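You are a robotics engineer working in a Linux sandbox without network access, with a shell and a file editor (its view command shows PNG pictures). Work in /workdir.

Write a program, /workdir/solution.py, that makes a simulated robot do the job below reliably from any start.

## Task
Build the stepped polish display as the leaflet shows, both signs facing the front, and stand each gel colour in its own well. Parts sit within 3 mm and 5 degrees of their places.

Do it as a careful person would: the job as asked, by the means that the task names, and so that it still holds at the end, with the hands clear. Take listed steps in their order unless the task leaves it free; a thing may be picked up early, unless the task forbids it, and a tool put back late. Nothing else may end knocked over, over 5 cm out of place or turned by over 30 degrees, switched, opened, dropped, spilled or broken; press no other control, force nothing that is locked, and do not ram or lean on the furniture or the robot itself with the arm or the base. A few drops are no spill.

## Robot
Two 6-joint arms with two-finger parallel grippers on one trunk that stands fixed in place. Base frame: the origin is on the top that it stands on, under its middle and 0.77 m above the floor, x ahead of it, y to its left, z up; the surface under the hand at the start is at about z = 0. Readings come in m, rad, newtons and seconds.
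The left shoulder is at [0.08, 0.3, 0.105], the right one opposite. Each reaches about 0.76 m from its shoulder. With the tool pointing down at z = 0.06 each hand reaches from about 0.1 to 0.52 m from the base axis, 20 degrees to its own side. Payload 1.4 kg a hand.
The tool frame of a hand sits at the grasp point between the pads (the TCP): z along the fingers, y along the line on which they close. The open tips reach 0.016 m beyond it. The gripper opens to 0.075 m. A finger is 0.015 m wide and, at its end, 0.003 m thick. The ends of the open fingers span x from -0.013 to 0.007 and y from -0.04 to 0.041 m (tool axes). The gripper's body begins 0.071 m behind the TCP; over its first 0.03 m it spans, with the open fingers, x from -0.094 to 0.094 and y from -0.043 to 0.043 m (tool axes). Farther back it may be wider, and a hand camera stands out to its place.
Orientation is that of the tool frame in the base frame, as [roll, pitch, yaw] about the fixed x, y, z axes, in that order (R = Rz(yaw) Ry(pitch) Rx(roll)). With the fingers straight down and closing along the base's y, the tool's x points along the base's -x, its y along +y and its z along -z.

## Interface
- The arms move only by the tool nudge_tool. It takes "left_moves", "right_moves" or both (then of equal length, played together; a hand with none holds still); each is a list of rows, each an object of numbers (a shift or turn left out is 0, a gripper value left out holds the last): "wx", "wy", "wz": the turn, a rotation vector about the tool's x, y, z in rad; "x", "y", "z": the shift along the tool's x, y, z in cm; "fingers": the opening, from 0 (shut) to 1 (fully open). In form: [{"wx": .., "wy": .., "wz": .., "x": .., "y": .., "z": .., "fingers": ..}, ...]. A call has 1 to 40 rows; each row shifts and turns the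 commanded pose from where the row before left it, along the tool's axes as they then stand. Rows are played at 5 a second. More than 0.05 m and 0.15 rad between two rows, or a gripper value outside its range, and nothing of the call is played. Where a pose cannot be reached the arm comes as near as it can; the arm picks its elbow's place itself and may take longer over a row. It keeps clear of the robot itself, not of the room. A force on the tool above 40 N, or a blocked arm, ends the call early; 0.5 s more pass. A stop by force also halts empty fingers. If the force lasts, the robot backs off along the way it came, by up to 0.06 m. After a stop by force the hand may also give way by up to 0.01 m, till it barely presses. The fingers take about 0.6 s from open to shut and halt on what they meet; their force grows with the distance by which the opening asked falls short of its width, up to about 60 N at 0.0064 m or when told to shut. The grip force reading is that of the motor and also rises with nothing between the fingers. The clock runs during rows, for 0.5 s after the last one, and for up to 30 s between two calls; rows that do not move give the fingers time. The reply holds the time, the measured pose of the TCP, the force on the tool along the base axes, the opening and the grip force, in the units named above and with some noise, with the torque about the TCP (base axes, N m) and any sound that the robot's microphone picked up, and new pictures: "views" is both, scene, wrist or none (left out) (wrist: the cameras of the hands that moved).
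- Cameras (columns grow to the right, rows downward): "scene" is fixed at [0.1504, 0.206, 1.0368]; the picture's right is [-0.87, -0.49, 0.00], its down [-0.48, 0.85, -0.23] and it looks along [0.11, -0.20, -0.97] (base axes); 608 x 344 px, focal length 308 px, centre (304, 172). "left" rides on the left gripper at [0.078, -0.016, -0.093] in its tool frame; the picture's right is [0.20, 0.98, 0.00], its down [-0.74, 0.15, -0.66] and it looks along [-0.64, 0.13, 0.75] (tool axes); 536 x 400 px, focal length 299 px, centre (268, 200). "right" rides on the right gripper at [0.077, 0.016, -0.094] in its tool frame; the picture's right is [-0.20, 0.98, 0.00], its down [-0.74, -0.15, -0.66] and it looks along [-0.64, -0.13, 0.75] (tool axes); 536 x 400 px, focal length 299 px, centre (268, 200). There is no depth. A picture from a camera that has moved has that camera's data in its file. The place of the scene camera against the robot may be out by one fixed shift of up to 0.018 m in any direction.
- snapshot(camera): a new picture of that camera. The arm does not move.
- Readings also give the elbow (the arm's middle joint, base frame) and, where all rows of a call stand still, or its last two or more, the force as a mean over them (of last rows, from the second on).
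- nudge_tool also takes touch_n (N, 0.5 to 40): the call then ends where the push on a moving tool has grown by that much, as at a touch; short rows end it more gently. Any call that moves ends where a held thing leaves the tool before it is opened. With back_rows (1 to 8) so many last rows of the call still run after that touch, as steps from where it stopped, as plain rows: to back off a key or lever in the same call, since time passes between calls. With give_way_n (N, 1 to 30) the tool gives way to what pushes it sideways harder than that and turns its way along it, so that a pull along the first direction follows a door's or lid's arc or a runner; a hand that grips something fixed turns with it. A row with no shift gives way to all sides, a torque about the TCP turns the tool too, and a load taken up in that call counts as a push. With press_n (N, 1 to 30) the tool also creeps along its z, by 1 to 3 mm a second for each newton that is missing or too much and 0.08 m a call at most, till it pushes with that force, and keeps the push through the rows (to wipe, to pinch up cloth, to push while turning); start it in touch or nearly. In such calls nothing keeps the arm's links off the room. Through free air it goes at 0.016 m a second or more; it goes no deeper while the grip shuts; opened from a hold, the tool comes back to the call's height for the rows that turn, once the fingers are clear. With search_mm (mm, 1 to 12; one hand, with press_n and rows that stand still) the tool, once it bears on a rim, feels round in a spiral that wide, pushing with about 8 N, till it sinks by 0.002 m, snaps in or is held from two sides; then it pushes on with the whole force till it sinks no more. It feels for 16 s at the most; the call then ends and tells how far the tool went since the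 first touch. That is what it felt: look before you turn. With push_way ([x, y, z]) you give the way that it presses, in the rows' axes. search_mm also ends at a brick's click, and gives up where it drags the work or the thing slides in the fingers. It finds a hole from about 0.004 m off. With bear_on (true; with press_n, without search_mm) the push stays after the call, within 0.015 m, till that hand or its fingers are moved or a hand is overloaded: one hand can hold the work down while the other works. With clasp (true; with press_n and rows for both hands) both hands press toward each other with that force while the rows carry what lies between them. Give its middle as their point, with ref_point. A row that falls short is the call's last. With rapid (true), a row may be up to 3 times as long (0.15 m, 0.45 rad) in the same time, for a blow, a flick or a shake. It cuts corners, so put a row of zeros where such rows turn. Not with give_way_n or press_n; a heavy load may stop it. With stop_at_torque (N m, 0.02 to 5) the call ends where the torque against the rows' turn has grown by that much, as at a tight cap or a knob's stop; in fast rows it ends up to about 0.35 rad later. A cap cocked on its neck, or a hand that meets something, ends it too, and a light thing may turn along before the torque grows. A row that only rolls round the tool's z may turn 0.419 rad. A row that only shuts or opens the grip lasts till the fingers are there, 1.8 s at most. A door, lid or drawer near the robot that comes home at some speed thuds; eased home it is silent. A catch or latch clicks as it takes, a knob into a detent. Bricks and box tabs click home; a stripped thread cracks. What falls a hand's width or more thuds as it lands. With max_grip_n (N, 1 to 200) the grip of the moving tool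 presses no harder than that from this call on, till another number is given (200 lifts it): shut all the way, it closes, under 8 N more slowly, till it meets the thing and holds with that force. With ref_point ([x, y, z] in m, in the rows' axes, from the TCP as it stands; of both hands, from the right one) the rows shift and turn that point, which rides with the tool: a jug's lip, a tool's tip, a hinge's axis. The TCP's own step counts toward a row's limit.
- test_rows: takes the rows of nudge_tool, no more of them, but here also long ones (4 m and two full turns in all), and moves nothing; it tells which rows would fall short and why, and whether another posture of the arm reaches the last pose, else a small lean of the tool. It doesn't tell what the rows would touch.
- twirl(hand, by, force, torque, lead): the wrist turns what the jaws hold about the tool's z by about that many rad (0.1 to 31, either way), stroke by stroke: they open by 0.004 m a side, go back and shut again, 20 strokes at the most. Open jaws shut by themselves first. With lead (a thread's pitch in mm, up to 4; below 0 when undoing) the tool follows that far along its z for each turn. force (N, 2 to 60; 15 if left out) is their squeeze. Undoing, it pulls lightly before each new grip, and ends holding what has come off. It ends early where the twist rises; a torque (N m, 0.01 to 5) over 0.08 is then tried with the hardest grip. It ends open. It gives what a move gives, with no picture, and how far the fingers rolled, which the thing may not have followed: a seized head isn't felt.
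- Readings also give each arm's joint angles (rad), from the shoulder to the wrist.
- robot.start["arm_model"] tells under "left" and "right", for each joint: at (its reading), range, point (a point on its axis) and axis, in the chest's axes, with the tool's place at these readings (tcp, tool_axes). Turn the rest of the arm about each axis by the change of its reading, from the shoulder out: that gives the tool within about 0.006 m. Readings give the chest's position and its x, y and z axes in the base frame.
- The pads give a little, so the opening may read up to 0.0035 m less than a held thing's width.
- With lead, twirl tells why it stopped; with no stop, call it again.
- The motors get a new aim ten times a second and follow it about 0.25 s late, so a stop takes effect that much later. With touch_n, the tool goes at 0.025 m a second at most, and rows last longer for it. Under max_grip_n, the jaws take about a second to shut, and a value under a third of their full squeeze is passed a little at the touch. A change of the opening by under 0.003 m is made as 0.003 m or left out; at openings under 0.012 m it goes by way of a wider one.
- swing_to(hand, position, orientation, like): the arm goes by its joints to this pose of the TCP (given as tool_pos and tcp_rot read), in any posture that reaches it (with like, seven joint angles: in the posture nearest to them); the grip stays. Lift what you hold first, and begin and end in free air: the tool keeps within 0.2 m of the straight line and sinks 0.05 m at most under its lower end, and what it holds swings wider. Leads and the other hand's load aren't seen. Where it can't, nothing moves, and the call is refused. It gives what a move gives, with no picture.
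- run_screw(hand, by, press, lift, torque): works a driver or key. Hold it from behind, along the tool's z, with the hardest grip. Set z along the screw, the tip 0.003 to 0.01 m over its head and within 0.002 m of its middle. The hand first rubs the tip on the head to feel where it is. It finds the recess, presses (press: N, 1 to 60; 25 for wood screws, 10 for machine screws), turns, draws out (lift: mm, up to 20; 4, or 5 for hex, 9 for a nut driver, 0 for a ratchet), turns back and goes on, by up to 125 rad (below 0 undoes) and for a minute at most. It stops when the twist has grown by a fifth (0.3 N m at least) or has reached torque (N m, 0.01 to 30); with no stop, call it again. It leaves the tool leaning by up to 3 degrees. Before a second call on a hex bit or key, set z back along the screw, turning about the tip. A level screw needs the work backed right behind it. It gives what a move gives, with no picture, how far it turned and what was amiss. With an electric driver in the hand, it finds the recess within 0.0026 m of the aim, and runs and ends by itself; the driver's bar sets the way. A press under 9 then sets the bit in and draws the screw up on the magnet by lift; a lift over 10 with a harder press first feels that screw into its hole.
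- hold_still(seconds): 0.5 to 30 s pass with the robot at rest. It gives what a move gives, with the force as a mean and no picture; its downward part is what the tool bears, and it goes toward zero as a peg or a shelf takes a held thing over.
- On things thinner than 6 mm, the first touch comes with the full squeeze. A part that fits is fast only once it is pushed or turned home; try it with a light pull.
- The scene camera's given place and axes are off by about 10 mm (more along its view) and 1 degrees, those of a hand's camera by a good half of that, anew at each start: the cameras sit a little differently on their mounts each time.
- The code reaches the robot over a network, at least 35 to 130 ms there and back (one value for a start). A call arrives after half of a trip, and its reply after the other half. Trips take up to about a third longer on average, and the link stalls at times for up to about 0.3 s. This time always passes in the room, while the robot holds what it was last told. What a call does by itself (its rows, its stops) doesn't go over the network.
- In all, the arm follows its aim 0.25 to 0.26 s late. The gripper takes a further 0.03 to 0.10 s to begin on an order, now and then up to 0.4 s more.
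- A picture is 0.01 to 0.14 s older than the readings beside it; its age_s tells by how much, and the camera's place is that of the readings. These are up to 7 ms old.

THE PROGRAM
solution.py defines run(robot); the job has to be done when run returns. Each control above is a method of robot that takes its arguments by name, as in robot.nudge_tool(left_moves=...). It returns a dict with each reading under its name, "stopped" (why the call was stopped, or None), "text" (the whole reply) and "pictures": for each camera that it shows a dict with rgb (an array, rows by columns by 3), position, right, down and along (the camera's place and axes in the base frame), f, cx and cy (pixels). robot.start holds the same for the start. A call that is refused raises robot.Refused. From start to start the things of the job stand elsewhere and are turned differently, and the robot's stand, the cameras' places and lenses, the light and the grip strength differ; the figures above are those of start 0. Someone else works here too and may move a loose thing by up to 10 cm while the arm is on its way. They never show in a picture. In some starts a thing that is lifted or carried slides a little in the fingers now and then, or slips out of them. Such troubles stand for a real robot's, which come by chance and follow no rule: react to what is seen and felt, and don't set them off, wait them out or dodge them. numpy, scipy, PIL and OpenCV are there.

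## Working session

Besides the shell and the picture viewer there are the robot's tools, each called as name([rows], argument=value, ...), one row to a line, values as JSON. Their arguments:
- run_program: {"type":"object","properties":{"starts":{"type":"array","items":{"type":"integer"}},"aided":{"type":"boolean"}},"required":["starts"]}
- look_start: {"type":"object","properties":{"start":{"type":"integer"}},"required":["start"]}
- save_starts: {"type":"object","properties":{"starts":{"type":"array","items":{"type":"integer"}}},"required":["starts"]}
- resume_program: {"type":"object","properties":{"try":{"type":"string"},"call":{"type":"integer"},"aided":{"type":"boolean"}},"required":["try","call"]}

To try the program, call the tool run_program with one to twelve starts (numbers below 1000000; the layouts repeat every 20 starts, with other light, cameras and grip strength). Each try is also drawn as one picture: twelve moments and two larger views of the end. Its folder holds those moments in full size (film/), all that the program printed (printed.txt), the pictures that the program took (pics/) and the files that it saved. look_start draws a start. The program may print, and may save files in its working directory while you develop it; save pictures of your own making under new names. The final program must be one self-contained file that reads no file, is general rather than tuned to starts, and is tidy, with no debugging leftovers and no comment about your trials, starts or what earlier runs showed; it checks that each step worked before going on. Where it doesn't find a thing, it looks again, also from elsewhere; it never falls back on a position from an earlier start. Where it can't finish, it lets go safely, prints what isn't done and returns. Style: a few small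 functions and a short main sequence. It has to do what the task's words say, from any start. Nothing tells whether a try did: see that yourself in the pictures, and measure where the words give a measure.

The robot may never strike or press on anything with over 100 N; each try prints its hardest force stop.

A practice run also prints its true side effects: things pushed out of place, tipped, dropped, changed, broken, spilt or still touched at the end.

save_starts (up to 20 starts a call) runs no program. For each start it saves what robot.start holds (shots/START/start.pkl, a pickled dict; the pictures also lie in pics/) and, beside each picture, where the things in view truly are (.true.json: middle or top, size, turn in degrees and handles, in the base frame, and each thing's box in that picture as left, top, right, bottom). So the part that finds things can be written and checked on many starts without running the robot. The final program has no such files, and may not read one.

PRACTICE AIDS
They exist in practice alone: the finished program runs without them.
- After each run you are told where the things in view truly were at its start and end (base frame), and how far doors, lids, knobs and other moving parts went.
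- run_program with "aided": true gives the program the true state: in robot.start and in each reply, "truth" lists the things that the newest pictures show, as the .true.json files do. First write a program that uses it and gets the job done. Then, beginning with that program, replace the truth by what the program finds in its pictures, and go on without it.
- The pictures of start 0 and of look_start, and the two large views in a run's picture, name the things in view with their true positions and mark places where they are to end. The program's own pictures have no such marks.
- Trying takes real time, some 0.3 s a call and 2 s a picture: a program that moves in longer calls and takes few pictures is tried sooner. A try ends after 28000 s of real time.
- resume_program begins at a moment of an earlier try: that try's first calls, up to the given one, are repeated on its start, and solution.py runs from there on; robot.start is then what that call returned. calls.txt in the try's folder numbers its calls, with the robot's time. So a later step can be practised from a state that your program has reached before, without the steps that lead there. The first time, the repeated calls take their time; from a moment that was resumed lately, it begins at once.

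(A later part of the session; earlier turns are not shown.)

```bash
cd /workdir && ls && wc -l src/*.py && cat src/a_geom.py src/b_shapes.py src/c_vision.py
```

```text
build.sh
cal10.pkl
cal18.py
dbg.py
dev.py
ex1.py
ex2.py
ex3.py
ex4.py
ex5.py
ex6.py
ex7.py
ex8.py
ex9.py
exlib.py
f1.py
fit0.py
kin.py
m1.py
m2.py
m3.py
m4.py
meas.py
mo.py
mont.py
obs.py
pics
q1.py
q2.py
runs
shots
sight.pkl
solution.py
src
start0
t1.py
t10.py
t11.py
t2.py
t3.py
t4.py
t5.py
t6.py
t7.py
t7b.py
t8.py
t9.py
v
views.py
xs.pkl
   92 src/a_geom.py
  142 src/b_shapes.py
  245 src/c_vision.py
  214 src/d_arm.py
   59 src/e_calib.py
  240 src/ee_hand.py
   99 src/f_base.py
 1091 total
"""Builds the stepped polish display and fills it with the twelve gel colours.

Lengths are in mm and poses are 4 x 4 matrices. Every part is known by its edges,
which are fitted to the pictures of the hand cameras: one hand works while the
other watches, and each part is lined up with its place before it is lowered.
"""
import collections
import contextlib
import functools
import itertools

import cv2
import numpy as np
from numpy.linalg import inv, norm
from scipy.optimize import least_squares, linear_sum_assignment
from scipy.spatial import ConvexHull
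from scipy.spatial.transform import Rotation

DEG = np.pi / 180


class Failed(Exception):
    """A step did not work out."""


# ---------------------------------------------------------------- geometry

def rot(vector):
    return cv2.Rodrigues(np.asarray(vector, float))[0]


def pose(position, rotation=np.eye(3)):
    T = np.eye(4)
    T[:3, :3], T[:3, 3] = rotation, position
    return T


def at(x=0, y=0, z=0, yaw=0):
    return pose([x, y, z], rot([0, 0, yaw * DEG]))


def up(height):
    return pose([0, 0, height])


def tool(x, y, z, yaw=0, lean=0):
    """A hand whose camera faces along yaw, its fingers leaning that way from straight down."""
    return at(x, y, z, yaw) @ pose([0, 0, 0], rot([0, -lean * DEG, 0]) @ np.diag([-1., 1, -1]))


def apply(T, points):
    return np.asarray(points) @ T[:3, :3].T + T[:3, 3]


def moved(T, twist):
    return T @ pose(twist[:3], rot(twist[3:]))


def offset(A, B):
    """The twist that moves A to B, in A's axes."""
    D = inv(A) @ B
    return np.r_[D[:3, 3], Rotation.from_matrix(D[:3, :3]).as_rotvec()]


def heading(T):
    return np.arctan2(T[1, 0], T[0, 0]) / DEG


def tilt(T):
    return np.arccos(np.clip(T[2, 2], -1, 1)) / DEG


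def wrap(angle):
    return (angle + 180) % 360 - 180


def level(T):
    return at(*T[:3, 3], heading(T))


def grid(*axes):
    return np.stack(np.meshgrid(*axes, indexing="ij"), -1).reshape(-1, len(axes)).astype(float)


def span(reach, step):
    return np.arange(-(reach // step), reach // step + 1) * step


def spread(shift, turn):
    """Standard deviations of a pose, from mm and degrees."""
    return np.r_[np.broadcast_to(shift, 3), np.broadcast_to(turn, 3) * DEG]


# ---------------------------------------------------------------- the parts' shapes

def loop(corners, hole=False):
    """Edges (start, end, dark) round the corners; a hole, anticlockwise, is dark inside."""
    return [(a, b, hole) for a, b in zip(corners, np.roll(corners, -1, 0))]


def rectangle(x, y, width, depth, z):
    return np.array([(x + i * width / 2, y + j * depth / 2, z)
                     for i, j in ((-1, -1), (1, -1), (1, 1), (-1, 1))])


def circle(x, radius, z, count=32):
    angles = np.arange(count) * 2 * np.pi / count
    return np.c_[x + radius * np.cos(angles), radius * np.sin(angles), np.full(count, z)]


def prism(a, b):
    return loop(a) + loop(b) + [(p, q, False) for p, q in zip(a, b)]


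def sample(edges, step):
    """Rows of point, direction and dark flag along the edges."""
    rows = [np.zeros((0, 7))]
    for a, b, dark in edges:
        a, b = np.array(a, float), np.array(b, float)
        length = norm(b - a)
        count = max(1, round(length / step))
        points = a + np.outer((np.arange(count) + .5) / count, b - a)
        rows.append(np.c_[points, np.tile(np.r_[(b - a) / length, dark], (count, 1))])
    return np.vstack(rows)


class Shape:
    """Edges to look for, convex solids that hide and collide, and spots of a known colour."""

    def __init__(self, edges, solids, step=3., spots=(), colour=None, sunk=-np.inf):
        self.edges, self.spots, self.colour = sample(edges, step), np.array(spots), colour
        self.sunk = sunk  # below this height the edges are inside a rack
        self.corners = np.vstack(solids)
        struts = [(a, b, False) for solid in solids if len(solid) < 12 for a, b in itertools.combinations(solid, 2)]
        cloud = np.vstack([self.corners, sample(struts, 7)[:, :3]])
        self.cloud = cloud[np.unique(cloud // 5, axis=0, return_index=True)[1].tolist() + list(range(len(self.corners)))]
        self.solids = [np.unique(ConvexHull(s).equations.round(5), axis=0) for s in solids]

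    def outline(self, eye):
        return self.edges

    def hides(self, points, eye, margin):
        hidden = np.zeros(len(points), bool)
        for planes in self.solids:
            here = points @ planes[:, :3].T + planes[:, 3] - margin
            there = planes[:, :3] @ eye + planes[:, 3] - margin
            cut = here / np.where(here == there, 1e-9, here - there)
            enter = np.where(here > 0, np.where(there > 0, 2, cut), 0).max(1)
            leave = np.where((here <= 0) & (there > 0), cut, 1).min(1)
            hidden |= enter < leave
        return hidden

    def distance(self, points, far=20):
        points = points[((points > self.corners.min(0) - far) & (points < self.corners.max(0) + far)).all(1)]
        return min((points @ p[:, :3].T + p[:, 3]).max(1).min(initial=far) for p in self.solids)


class Turned(Shape):
    """A shape of round sections, each a list of (radius, height); its outline depends on the eye."""

    def __init__(self, sections, rims):
        self.sections = sections
        super().__init__([edge for rim in rims for edge in loop(circle(0, *rim))],
                         [np.vstack([circle(0, *ring, 24) for ring in section]) for section in sections])

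    def outline(self, eye):
        flanks = []
        for section, side in itertools.product(self.sections, (-1, 1)):
            angle = np.arctan2(eye[1], eye[0]) + side * np.arccos(min(section[0][0] / norm(eye[:2]), 1))
            flanks.append([(r * np.cos(angle), r * np.sin(angle), z) for r, z in section[:2]] + [False])
        return np.vstack([self.edges, sample(flanks, 1.5)])


def is_brown(r, g, b):
    return (r > 1.08 * g) & (r > 1.12 * b) & (g < 135)


def is_pink(r, g, b):
    return (r > 1.06 * g) & (b > .93 * g) & (r > 110)


def is_white(r, g, b):
    return (r < 1.3 * b) & (g > 90)


def is_dark(r, g, b):
    return g < 55


def board(width, depth, height, holes, *looks):
    foot, top = rectangle(0, 0, width, depth, 0), rectangle(0, 0, width, depth, height)
    rims = [edge for hole in holes for edge in loop(hole, True)]
    return Shape(prism(foot, top) + rims, [np.vstack([foot, top])], 3, *looks)


def side_panel():
    profile, blocks = [(-80, 0)], [(58, 80, 0, 145), (58, 66.5, 0, 165), (71.5, 80, 0, 165)]
    for y, z in STEPS:
        profile += [(y - 23, z), (y - 8, z), (y - 8, z + 16), (y + 8, z + 16), (y + 8, z), (y + 23, z)]
        blocks += [(y - 23, 80, 0, z), (y - 8, y + 8, 0, z + 16)]
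    profile += [(58, 165), (66.5, 165), (66.5, 145), (71.5, 145), (71.5, 165), (80, 165), (80, 0)]
    faces = [np.array([(x, y, z) for y, z in profile]) for x in (-3, 3)]
    spots = [(0, y, z + h) for y, z in STEPS for h in (-4, 8)] + [(0, 69, z) for z in (30, 70, 110)]
    return Shape(prism(*faces), [grid((-3, 3), b[:2], b[2:]) for b in blocks], 2.5, spots, is_white, RACK)


def finger(side):
    tip, back, heel = (5.5, -.4, 16), (-6, -.4, 16), (-48, 2, -30)
    flank = [(5.5, 2.9, 16), (5.7, 7.45, -10.5), (5.8, 23.7, -50)]
    edges = [(tip, back), (back, heel), (tip, (5.8, 3.3, -55)), flank[:2], flank[1:]]
    waist = [flank[1], (5.7, 1, -10.5), (-30, 1, -10.5), (-30, 6, -10.5)]
    solids = [[tip, back, flank[0], (-6, 2.9, 16)] + waist,
              waist + [flank[2], (5.8, 3, -50), heel, (-48, 14, -30), (-48, 3, -50), (-48, 24, -50)],
              [heel, (-48, 14, -30), *grid([-94], (3, 26), (-46, -62)), *grid([9], (3, 26), (-50, -62))]]
    mirror = np.array([1, side, 1])
    return Shape([(a * mirror, b * mirror, False) for a, b in edges], [s * mirror for s in solids], 1.5)


RACK = 13
STEPS = ((-57, 20), (-11, 45), (35, 70))  # middle and height of a side panel's steps
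WELLS = (-63, -21, 21, 63)
BASE = board(240, 200, 16, [rectangle(-95, 8, 7, 161, 16), rectangle(95, 8, 7, 161, 16),
                            rectangle(0, -87, 81, 5, 16)],
             grid((-110, -60, 0, 60, 110), (-70, 0, 90), [16]), is_brown)
SHELF = board(220, 42, 16, [rectangle(x, 0, 7, 17, 16) for x in (-95, 95)]
              + [circle(x, 15.05, 16) for x in WELLS],
              grid((-104, -84, -42, 0, 42, 84, 104), (-14, 14), [16]), is_pink)
HEADER = board(220, 4, 50, [], grid((-95, -75, 75, 95), [0], (20, 42)), is_dark, RACK)
PRICE = board(80, 4, 36, [], grid((-36, 36), [0], (14, 22, 32)), is_dark, RACK)
PANEL = side_panel()
BOTTLE = Turned([[(14, 0), (14, 31), (12.5, 36), (9.5, 39)], [(9.3, 42), (8.2, 72)]], [(14, 0), (8.2, 72)])
FINGERS = finger(-1), finger(1)
WRIST = Shape([], [grid((-94, 10), (-44, 44), (-84, -55)), grid((-94, -14), (-30, 30), (-195, -84))])
CAMERA = Shape([], [grid((-13, 13), (-13, 13), (-26, 0))])

# ---------------------------------------------------------------- seeing

class Body:
    """A pose on a parent (or in the room), how unsure it is, and a shape if it has one."""

    def __init__(self, local, doubt=np.zeros(6), shape=None, parent=None):
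        self.local, self.doubt, self.shape, self.parent = local, doubt, shape, parent
        self.support = self.seen = 0

    @property
    def pose(self):
        return self.parent.pose @ self.local if self.parent else self.local

    def chain(self):
        return [self] + (self.parent.chain() if self.parent else [])

    def attach(self, parent, doubt):
        self.local = inv(parent.pose) @ self.pose if parent else self.pose
        self.parent, self.doubt = parent, doubt


class Shot:
    """A picture, the camera that took it and the bodies that may block the view."""

    def __init__(self, picture, camera, blockers):
        self.rgb, self.camera, self.blockers = picture["rgb"], camera, blockers
        self.focal, self.centre = picture["f"], np.array([picture["cx"], picture["cy"]]) - .5
        self.size = np.array(self.rgb.shape[1::-1])
        self.image = cv2.GaussianBlur(self.rgb.astype(np.float32), (0, 0), .7)
        self.maps = {}

    def project(self, points):
        local = apply(inv(self.camera.pose), points)
        return local[..., :2] / np.maximum(local[..., 2:], 1) * self.focal + self.centre

    def in_view(self, points, own=None):
        pixels, eye = self.project(points), self.camera.pose[:3, 3]
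        free = ((pixels > 4) & (pixels < self.size - 5)).all(1)
        for body in {*self.blockers, own} - {None}:
            back = inv(body.pose)
            margin = -.15 if body is own else 1.2
            free[free] = ~body.shape.hides(apply(back, points[free]), apply(back, eye), margin)
        return free

    def edges(self, thing):
        rows = thing.shape.outline(apply(inv(thing.pose), self.camera.pose[:3, 3]))
        points = apply(thing.pose, rows[:, :3])
        return rows[self.in_view(points, thing) & (points[:, 2] > thing.shape.sunk)]

    def trace(self, T, rows):
        """Where edge samples fall in the picture, and their normals there."""
        pixels = self.project(apply(T, rows[:, :3]))
        along = self.project(apply(T, rows[:, :3] + .1 * rows[:, 3:6])) - pixels
        return pixels, along[:, ::-1] * [-1, 1] / (norm(along, axis=1, keepdims=True) + 1e-9)

    def match(self, T, rows, window):
        """The likeliest real edge across each sample: pixel, normal, weight and bright side."""
        pixels, normals = self.trace(T, rows)
        steps = span(window + 1.5, .5)
        profile = 0
        for aside in (-1.2, 0, 1.2):
            line = pixels + aside * normals[:, ::-1] * [-1, 1]
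            spots = (line[:, None] + steps[:, None] * normals[:, None]).astype(np.float32)
            profile += cv2.remap(self.image, spots, None, cv2.INTER_CUBIC, None, cv2.BORDER_REPLICATE) / 3
        change, steps = profile[:, 2:] - profile[:, :-2], steps[2:-2]
        slope, rise = norm(change, axis=2), np.sign(change.sum(2))[:, 1:-1]
        before, peak, after = slope[:, :-2], slope[:, 1:-1], slope[:, 2:]
        strength = peak / np.sqrt(profile[:, 2:-2].mean(2).clip(0) / 100 + .15)
        strength *= (peak > before) & (peak >= after) & (rise * rows[:, 6:] >= 0)
        best = np.arange(len(rows)), (np.sqrt(strength) * np.exp(-(steps / window) ** 2)).argmax(1)
        shift = steps[best[1]] + (.25 * (before - after) / np.minimum(before - 2 * peak + after, -1e-6))[best]
        weight = np.clip((strength[best] - 3) / 10, 0, 1)
        return pixels + np.where(weight > 0, shift, 0)[:, None] * normals, normals, weight, rise[best]

    def edge_maps(self, slack):
        """For eight directions, how much of an edge there is within slack pixels."""
        if slack not in self.maps:
            dx, dy = (cv2.Sobel(np.sqrt(self.image + 10), -1, i, 1 - i) / 8 for i in (1, 0))
            maps = []
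            for angle in np.arange(8) * np.pi / 8:
                across = norm(dx * np.cos(angle) + dy * np.sin(angle), axis=2)
                along = norm(dy * np.cos(angle) - dx * np.sin(angle), axis=2)
                edge = np.clip((across - 1.5 * along) / .5, 0, 1).astype(np.float32)
                edge = cv2.dilate(edge, np.ones((2 * slack - 1,) * 2))
                maps.append(cv2.GaussianBlur(edge, (0, 0), .5 * slack + .3))
            self.maps[slack] = np.array(maps)
        return self.maps[slack]

    def index(self, points):
        pixels = np.rint(self.project(points)).astype(int).clip(0, self.size - 1)
        return pixels[..., 1], pixels[..., 0]

    def ways(self, T, rows):
        """Which of the eight edge maps each edge sample belongs to."""
        normals = self.trace(T, rows)[1]
        return np.rint(np.arctan2(normals[:, 1], normals[:, 0]) * 8 / np.pi).astype(int) % 8

    def coloured(self, test):
        if test not in self.maps:
            self.maps[test] = test(*self.image.transpose(2, 0, 1))
        return self.maps[test]

    def free(self):
        """For every fourth pixel, whether it looks past the hand."""
        rows, columns = np.arange(0, self.size[1], 4), np.arange(0, self.size[0], 4)
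        rays = (grid(rows, columns)[:, ::-1] - self.centre) / self.focal
        return self.in_view(apply(self.camera.pose, 170 * np.c_[rays, np.ones(len(rays))])).reshape(len(rows), -1)

    def gather(self, maps, points, *layers):
        """For each set of points, the sum of the maps' values there and how many of them are in view."""
        v, u = self.index(points)
        shown = self.free[v // 4, u // 4]
        return np.array([(maps[(*layers, v, u)] * shown).sum(1), shown.sum(1)])

    def score(self, thing, shifts, slack):
        """The edge evidence for the thing at each of these shifts in the room."""
        rows = self.edges(thing)
        rows = rows[::len(rows) // 150 + 1]
        v, u = self.index(apply(thing.pose, rows[:, :3]) + shifts[:, None])
        return self.edge_maps(slack)[self.ways(thing.pose, rows), v, u].sum(1)


def snap(shots, body, things, shifts, slack=1):
    """Shift the body, along its own axes, to where the things' edges agree best with the pictures."""
    total = -1e-3 * norm(shifts, axis=1)
    for shot, thing in itertools.product(shots, things):
        sense = (body in thing.chain()) - (body in shot.camera.chain())
        if sense:
            total += shot.score(thing, sense * shifts @ body.pose[:3, :3].T, slack)
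    body.local = body.local @ pose(shifts[total.argmax()])


def edge_equations(shot, thing, rows, found, bodies):
    """The edge samples' misses in pixels, and their derivatives by each body's twist."""
    points, camera = apply(thing.pose, rows[:, :3]), shot.camera.pose
    local, (pixels, normals) = apply(inv(camera), points), found[:2]
    pull = np.c_[normals, -(normals * local[:, :2]).sum(1) / local[:, 2]] * shot.focal / local[:, 2:]
    pull = pull @ camera[:3, :3].T
    columns = []
    for body in bodies:
        sense = (body in thing.chain()) - (body in shot.camera.chain())
        T = body.pose
        columns.append(sense * body.doubt * np.c_[pull @ T[:3, :3], np.cross(points - T[:3, 3], pull) @ T[:3, :3]])
    return ((pixels - shot.project(points)) * normals).sum(1), np.hstack(columns)


def unsure(shots, things):
    chains = [body for end in things + [shot.camera for shot in shots] for body in end.chain()]
    return [body for body in dict.fromkeys(chains) if body.doubt.any()]


def restore(saved):
    for body, local in saved.items():
        body.local = local


def fit(shots, things, windows=(4, 3, 2, 2)):
    """Move all unsure bodies until the things' edges lie on those in the pictures."""
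    bodies = unsure(shots, things)
    starts, count = [body.local for body in bodies], 6 * len(bodies)
    state = np.zeros(count + len(shots))  # the twists, then how far each picture's bright sides swell
    pairs = [(k, shot, thing, shot.edges(thing)) for k, shot in enumerate(shots) for thing in things]
    pairs = [pair for pair in pairs if len(pair[3])]
    hits = {thing: [] for thing in things}
    for window in windows:
        matches = [shot.match(thing.pose, rows, window) for _, shot, thing, rows in pairs]
        for _ in range(3):
            normal, gradient = np.eye(len(state)), -state
            hits = {thing: [] for thing in things}
            for (k, shot, thing, rows), found in zip(pairs, matches):
                miss, jacobian = edge_equations(shot, thing, rows, found, bodies)
                swell = np.outer(-.15 * found[3], np.arange(len(shots)) == k)
                jacobian, miss = np.c_[jacobian, swell], miss - swell @ state[count:]
                weight = 2.5 / window * found[2] / (1 + (5 * miss / window) ** 2)
                normal = normal + jacobian.T * weight @ jacobian
                gradient = gradient + jacobian.T * weight @ miss
                hits[thing] += list((found[2] > .1) & (abs(miss) < .8))
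            state = state + np.linalg.solve(normal, gradient)
            for k, (body, start) in enumerate(zip(bodies, starts)):
                body.local = moved(start, state[6 * k:6 * k + 6] * body.doubt)
    for thing, hit in hits.items():
        thing.seen, thing.support = len(hit), sum(hit) / max(len(hit), 20)


def likeness(shots, shape, places, yaw, slack):
    """How much of the shape's colour and outline the pictures show, at each of these places."""
    turn, score = at(yaw=yaw), np.zeros(len(places))
    if shape.colour:
        spots = apply(turn, shape.spots) + places[:, None]
        hits, shown = np.sum([shot.gather(shot.coloured(shape.colour), spots) for shot in shots], 0)
        likely = hits > .55 * np.maximum(shown, .4 * len(shape.spots) * len(shots) ** .5)
    else:
        likely = np.ones(len(places), bool)
    tiles = places[:, :2] // 70 @ [1, 100]
    for tile in np.unique(tiles[likely]):
        kept, found = likely & (tiles == tile), []
        T = at(*places[kept].mean(0), yaw)
        for shot in shots:
            eye = apply(inv(T), shot.camera.pose[:3, 3])
            rows = shape.outline(eye)
            rows = rows[::len(rows) // 200 + 1]
            rows = rows[~shape.hides(rows[:, :3], eye, -.15)]
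            points = apply(turn, rows[:, :3]) + places[kept, None]
            found.append(shot.gather(shot.edge_maps(slack), points, shot.ways(T, rows)) / len(rows))
        hits, shown = np.sum(found, 0)
        score[kept] = hits / (.7 * shown + .3 * len(shots) ** .5)
    return score


def search(shots, shape, places, yaws, doubt, slack, count):
    """Upright bodies of this shape that the pictures may show among these places, the best first."""
    scores, found = np.array([likeness(shots, shape, places, yaw, slack) for yaw in yaws]), []
    start = {body: body.local for body in unsure(shots, [])}
    while len(found) < count and scores.max() > .15:
        i, j = np.unravel_index(scores.argmax(), scores.shape)
        found.append(Body(at(*places[j], yaws[i]), doubt, shape))
        found[-1].likeness = scores.max()
        scores[np.ix_(abs(wrap(yaws - yaws[i])) < 12, norm(places - places[j], axis=1) < 14)] = 0
        fit(shots, found[-1:], (3 * slack, 2 * slack, slack, 3, 2))
        restore(start)
    return sorted(found, key=lambda thing: -thing.support * thing.seen ** .1)


def hone(shots, thing, reach, tries=3, good=.92):
    """Fit one thing that may be off by reach, from several beginnings; gives the share of edges found."""
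    bodies, dice = unsure(shots, [thing]), np.random.default_rng(0)
    mover = next(body for body in thing.chain() if body.doubt.any())
    start = {body: body.local for body in bodies}
    best = -1, 0, start
    shifts = grid(*[span(d, max(1, reach / 8)) for d in np.minimum(reach, 3 * mover.doubt[:3])])
    for attempt in range(tries + 1):
        restore(start)
        mover.local = moved(mover.local, dice.normal(size=6) * mover.doubt * [0, 0, 0, .6, .6, .6] * (attempt > 1))
        if attempt:
            snap(shots, mover, [thing], shifts, 2 + (reach > 12))
        fit(shots, [thing], (4, 3, 2, 2) if attempt < 2 else (10, 6, 4, 3, 2, 2))
        if thing.support > best[0] + .02:
            best = thing.support, thing.seen, {body: body.local for body in bodies}
        if best[0] > good:
            break
    thing.support, thing.seen = best[:2]
    restore(best[2])
    return thing.support
```

```bash
cd /workdir && cat src/d_arm.py src/e_calib.py
```

```text
# ---------------------------------------------------------------- moving

def tool_reading(reply, name):
    rotation = Rotation.from_euler("xyz", reply[name + "_tcp_rot"]).as_matrix()
    return pose(1000 * np.array(reply[name + "_tool_pos"]), rotation)


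def frame(position, axes):
    return pose(1000 * np.array(position), Rotation.from_matrix(np.transpose(axes)).as_matrix())


def camera_reading(picture):
    return frame(picture["position"], [picture["right"], picture["down"], picture["along"]])


class Arm(Body):
    """An arm; as a body it is the true pose of its tool, as far as that is known."""

    def __init__(self, robot, name):
        super().__init__(np.eye(4))
        self.robot, self.name, self.side = robot, name, 1 if name == "left" else -1
        start, joints = robot.start, [0, 1, 3, 4, 5, 6]
        model, chest = start["arm_model"][name], np.array([0, 0, .105])
        self.rest, self.limits = np.array(model["at"])[joints], np.array(model["range"])[joints]
        self.pivots, self.axes = 1000 * (np.array(model["point"])[joints] + chest), np.array(model["axis"])[joints]
        self.rest_pose = frame(model["tcp"] + chest, model["tool_axes"])
        self.command = tool_reading(start, name)
        self.lens = start["pictures"][name]
        self.mount = inv(self.command) @ camera_reading(self.lens)
        self.camera = Body(self.mount, parent=self)
        self.fingers = [Body(np.eye(4), shape=shape, parent=self) for shape in FINGERS]
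        self.gripper = self.fingers + [Body(np.eye(4), shape=WRIST, parent=self),
                                       Body(np.eye(4), shape=CAMERA, parent=self.camera)]
        self.home = self.solve(tool(340, 300 * self.side, 70))[0]
        self.angles, self.lead, self.expected, self.load = self.rest, np.zeros(6), self.local, None
        self.adopt(np.zeros(18))
        self.read(start)

    def adopt(self, errors):
        """Take on errors of the joints, the stand and the flange, given in their usual spreads."""
        self.errors, self.bias = errors, errors[:6] * [.8, .4, .5, 2.2, 1.7, 2.8] * DEG
        self.flange = moved(np.eye(4), errors[6:12] * spread((.6, .6, 1.5), (.25, .15, .1)))
        tip = rot((errors[12:15] * [.35, .4, .05] - [0, .45, 0]) * DEG)
        drift = self.forward(self.home)[0][:3, 3] - tip @ self.forward(self.home + self.bias)[0][:3, 3]
        self.stand = pose(drift + errors[15:] * [1.6, 1.4, 1], tip)

    def truly(self, angles):
        return self.stand @ self.forward(angles + self.bias)[0] @ self.flange

    def motors(self, T):
        """The motor angles that bring the tool truly to T, and how far they keep from their limits."""
        angles, solved = self.solve(inv(self.stand) @ T @ inv(self.flange))
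        angles = angles - self.bias
        return angles, (np.c_[angles, -angles] - self.limits * [1, -1]).min() if solved else -1

    def forward(self, angles):
        T, pivots, axes = np.eye(4), [], []
        for pivot, axis, angle in zip(self.pivots, self.axes, angles - self.rest):
            pivots.append(apply(T, pivot))
            axes.append(T[:3, :3] @ axis)
            turn = rot(axis * angle)
            T = T @ pose(pivot - turn @ pivot, turn)
        T = T @ self.rest_pose
        return T, np.c_[np.cross(axes, T[:3, 3] - pivots) / 200, axes].T, pivots

    def bearing(self, T):
        x, y = T[:2, 3] - self.pivots[0, :2]
        return np.arctan2(y, x) / DEG

    def solve(self, T):
        """The joint angles for a tool pose, and whether there are any."""
        angles = self.rest + [self.bearing(T) * DEG * self.axes[0, 2], 0, 0, 0, 0, 0]
        angles[5] += heading(inv(self.forward(angles)[0]) @ T) * DEG * self.axes[5] @ self.rest_pose[:3, 2]
        for _ in range(40):
            now, jacobian, _ = self.forward(angles)
            miss = (offset(now, T).reshape(2, 3) @ now[:3, :3].T / [[200], [1]]).ravel()
            if abs(miss).max() < 1e-5:
                return angles, True
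            step = np.linalg.solve(jacobian.T @ jacobian + 1e-4 * np.eye(6), jacobian.T @ miss)
            angles = angles + step * min(1, .4 / abs(step).max())
        return angles, False

    def locate(self, reading):
        """Take a new reading, keeping the correction that the last pictures gave."""
        correction = self.local @ inv(self.expected)
        self.reading, self.angles = reading, self.solve(reading)[0]
        self.expected = self.truly(self.angles)
        self.local = correction @ self.expected

    def read(self, reply):
        self.locate(tool_reading(reply, self.name))
        self.width = 1000 * reply[self.name + "_width"]
        self.force = np.array(reply[self.name + "_contact_force"])
        for body, side in zip(self.fingers, (-1, 1)):
            body.local = at(y=side * self.width / 2)

    def aim(self, T):
        """The command that should bring the tool truly to T."""
        return self.forward(self.motors(self.expected @ inv(self.local) @ T)[0] + self.lead)[0]

    def learn(self, gain=.6):
        """Lead the joints by more of what they trail their command."""
        lag = self.solve(self.command)[0] - self.angles
        self.lead = np.clip(self.lead + gain * (lag - self.lead), -.09, .09)

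    def rows(self, commands):
        twists = [offset(a, b) for a, b in zip([self.command] + commands, commands)]
        return [dict(zip(("x", "y", "z", "wx", "wy", "wz"), map(float, t / [10, 10, 10, 1, 1, 1]))) for t in twists]

    def play(self, commands, opening=None, **options):
        for first in range(0, len(commands), 40):
            rows = self.rows(commands[first:first + 40])
            if opening is not None:
                rows[0]["fingers"] = min(opening / 75, 1)
            reply = self.robot.nudge_tool(**{self.name + "_moves": rows}, **options)
            self.read(reply)
            self.command = commands[first:first + 40][-1]
            trouble = reply["stopped"] or reply.get(self.name + " hand out of reach, approached as far as the arm can")
            if trouble:
                LOG('TROUBLE', self.name, trouble[:200], P(self.reading), P(self.command))
                self.resume()
                raise Failed(f"the {self.name} arm did not get there: {trouble}")

    def resume(self):
        """Make the place where the arm stopped its commanded pose."""
        self.command, self.lead = self.reading, np.zeros(6)
        with contextlib.suppress(self.robot.Refused):
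            self.read(self.robot.swing_to(hand=self.name, position=(self.reading[:3, 3] / 1000).tolist(),
                                          orientation=Rotation.from_matrix(self.reading[:3, :3]).as_euler("xyz").tolist()))

    def line(self, start, end, pace):
        """Evenly spaced commands along a straight line, pace mm apart at most."""
        twist = offset(start, end)
        count = int(max(norm(twist[:3]) / pace, norm(twist[3:]) / min(.12, pace / 150))) + 1
        return [moved(start, twist * k / count) for k in range(1, count + 1)]

    def arc(self, *stops):
        """Tool poses that turn all joints evenly from one set of angles to the next, easing in and out."""
        path = []
        for a, b in zip(stops, stops[1:]):
            for count in itertools.count(max(2, int(abs(b - a).max() / .2))):
                shares = np.linspace(0, 1, count + 1)
                angles = a + np.outer(shares - .1 * np.sin(2 * np.pi * shares), b - a)
                poses = [self.forward(q)[0] for q in angles]
                twists = np.array([offset(p, q) for p, q in zip(poses, poses[1:])])
                if norm(twists[:, :3], axis=1).max() < 40 and norm(twists[:, 3:], axis=1).max() < .145:
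                    break
            path += poses[1:]
        return path

    def way(self, goals):
        return self.arc(self.solve(self.command)[0], *[self.motors(goal)[0] for goal in goals])

    def can_reach(self, goals):
        """Whether the robot itself finds these poses in reach, one after the other."""
        commands = self.way(goals[:1])[2::3] + [self.forward(self.motors(goal)[0])[0] for goal in goals]
        text = self.robot.test_rows(**{self.name + "_moves": self.rows(commands)})["text"]
        if "every row is in reach" not in text.lower(): LOG('TEST', text[:300])
        return "every row is in reach" in text.lower()

    def cloud(self, opening):
        """Points all over the hand, in the tool's axes."""
        return np.vstack([FINGERS[0].cloud - [0, opening / 2, 0], FINGERS[1].cloud + [0, opening / 2, 0],
                          WRIST.cloud, apply(self.camera.local, CAMERA.cloud)])

    def travel(self, *goals, opening=None):
        """Swing through free air by way of these poses."""
        self.local, self.lead, path = self.expected, np.zeros(6), self.way(goals)
        self.play(path + path[-1:], opening)

    def slide(self, goal, pace=10, opening=None):
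        self.play(self.line(self.command, self.aim(goal), pace), opening)

    def settle(self, goal, tolerance=.5, tries=4, pace=6):
        """Work against the joints' friction until the tool is at the goal."""
        for _ in range(tries):
            miss = offset(goal, self.local).reshape(2, 3) @ goal[:3, :3].T * [[1, 1, .4], [80, 80, 80]]
            if norm(miss) < tolerance:
                break
            self.slide(goal, pace)
            self.learn()

    def relax(self):
        """Stop pressing on whatever the hand touches."""
        self.lead = np.zeros(6)
        self.play(self.line(self.command, self.reading, 5))

    def grip(self, opening, force=200):
        self.play([self.command] * 3, opening, max_grip_n=force)

    def recall(self, picture, blockers=()):
        """Take the pose that the arm had for this picture."""
        self.locate(camera_reading(picture) @ inv(self.mount))
        return Shot(picture, self.camera, self.gripper[:3] + list(blockers))

    def still(self, picture):
        """A shot that stays where it was taken when the arm moves on."""
        self.recall(picture)
        hand = Body(self.pose, self.doubt)
        return Shot(picture, Body(self.camera.local, parent=hand),
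                    [Body(body.local, shape=body.shape, parent=hand) for body in self.gripper[:3]])

    def picture(self):
        """A picture taken at rest."""
        for _ in range(3):
            picture, before = self.robot.snapshot(camera=self.name)["pictures"][self.name], self.reading
            self.locate(camera_reading(picture) @ inv(self.mount))
            if norm(offset(before, self.reading)[:3]) < .4:
                break
        return picture

    def shot(self, blockers=()):
        return self.recall(self.picture(), blockers)


# ---------------------------------------------------------------- getting to know the arms

def calibrate_camera(arm, pictures):
    """Find where the camera sits on the hand, from the open fingers that all its pictures share."""
    mean = dict(pictures[0], rgb=np.mean([picture["rgb"] for picture in pictures], axis=0))
    shot = Shot(mean, arm.camera, [])
    snap([shot], arm.camera, arm.fingers, grid(*[span(21, 1.5)] * 3), 2)
    arm.camera.doubt = spread(5, .35)
    fit([shot], arm.fingers, (6, 4, 3, 2, 2))
    arm.camera.doubt = np.zeros(6)
    if min(body.support for body in arm.fingers) < .5:
        raise Failed(f"the {arm.name} camera does not show its fingers")


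def calibrate_joints(sightings):
    """Fit the arms' errors to sightings (arm, angles, base seen from the tool); gives the base's pose."""
    arms = list(dict.fromkeys(arm for arm, _, _ in sightings))

    def soften(misses):
        return (misses / (1 + (misses ** 2).mean(-1, keepdims=True) / 6) ** .4).ravel()

    def cost(x):
        own, bases = x.reshape(len(arms), 21), {}
        for arm, values in zip(arms, own):
            arm.adopt(values[3:])
            bases[arm] = at(*values[:2], 0, values[2])
        misses = [offset(bases[arm], arm.truly(angles) @ seen) for arm, angles, seen in sightings]
        return np.r_[soften(misses / spread(.7, .17)), soften(2 * (own[0, :3] - own[-1, :3]) * [1, 1, 3]),
                     own[:, 3:].ravel()]

    guesses = [arm.truly(angles) @ seen for arm, angles, seen in sightings]
    guess = min(guesses, key=lambda T: sum(min(norm(offset(T, U) / spread(3, 1)), 30) for U in guesses))
    x = np.ravel([np.r_[guess[:2, 3], heading(guess), arm.errors] for arm in arms])
    x = least_squares(cost, x, max_nfev=25).x
    cost(x)
    return at(*x[-21:-19], 0, x[-19])


def calibrate(views):
    """Find the base in these views (arm, picture) and the arms' errors with it."""
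    sightings, base = {}, None
    for anywhere in (True, False, False):
        for k, (arm, picture) in enumerate(views):
            if k not in sightings:
                shot = arm.recall(picture)
                thing = find_base(shot) if anywhere or base is None else Body(base, spread(15, 3), BASE)
                if thing and hone([shot], thing, 15, 1 if anywhere else 5) > .92 and thing.seen > 300:
                    sightings[k] = arm, arm.angles, inv(arm.pose) @ thing.pose
        if sightings:
            base = calibrate_joints(list(sightings.values()))
    return base, [arm for arm, _, _ in sightings.values()]


def find_base(shot):
    places = grid(np.arange(130, 460, 6), span(160, 6), [0])
    found = search([shot], BASE, places, np.arange(-180, 180, 4.), spread(25, 5), 5, 6)
    return found[0] if found else None
```

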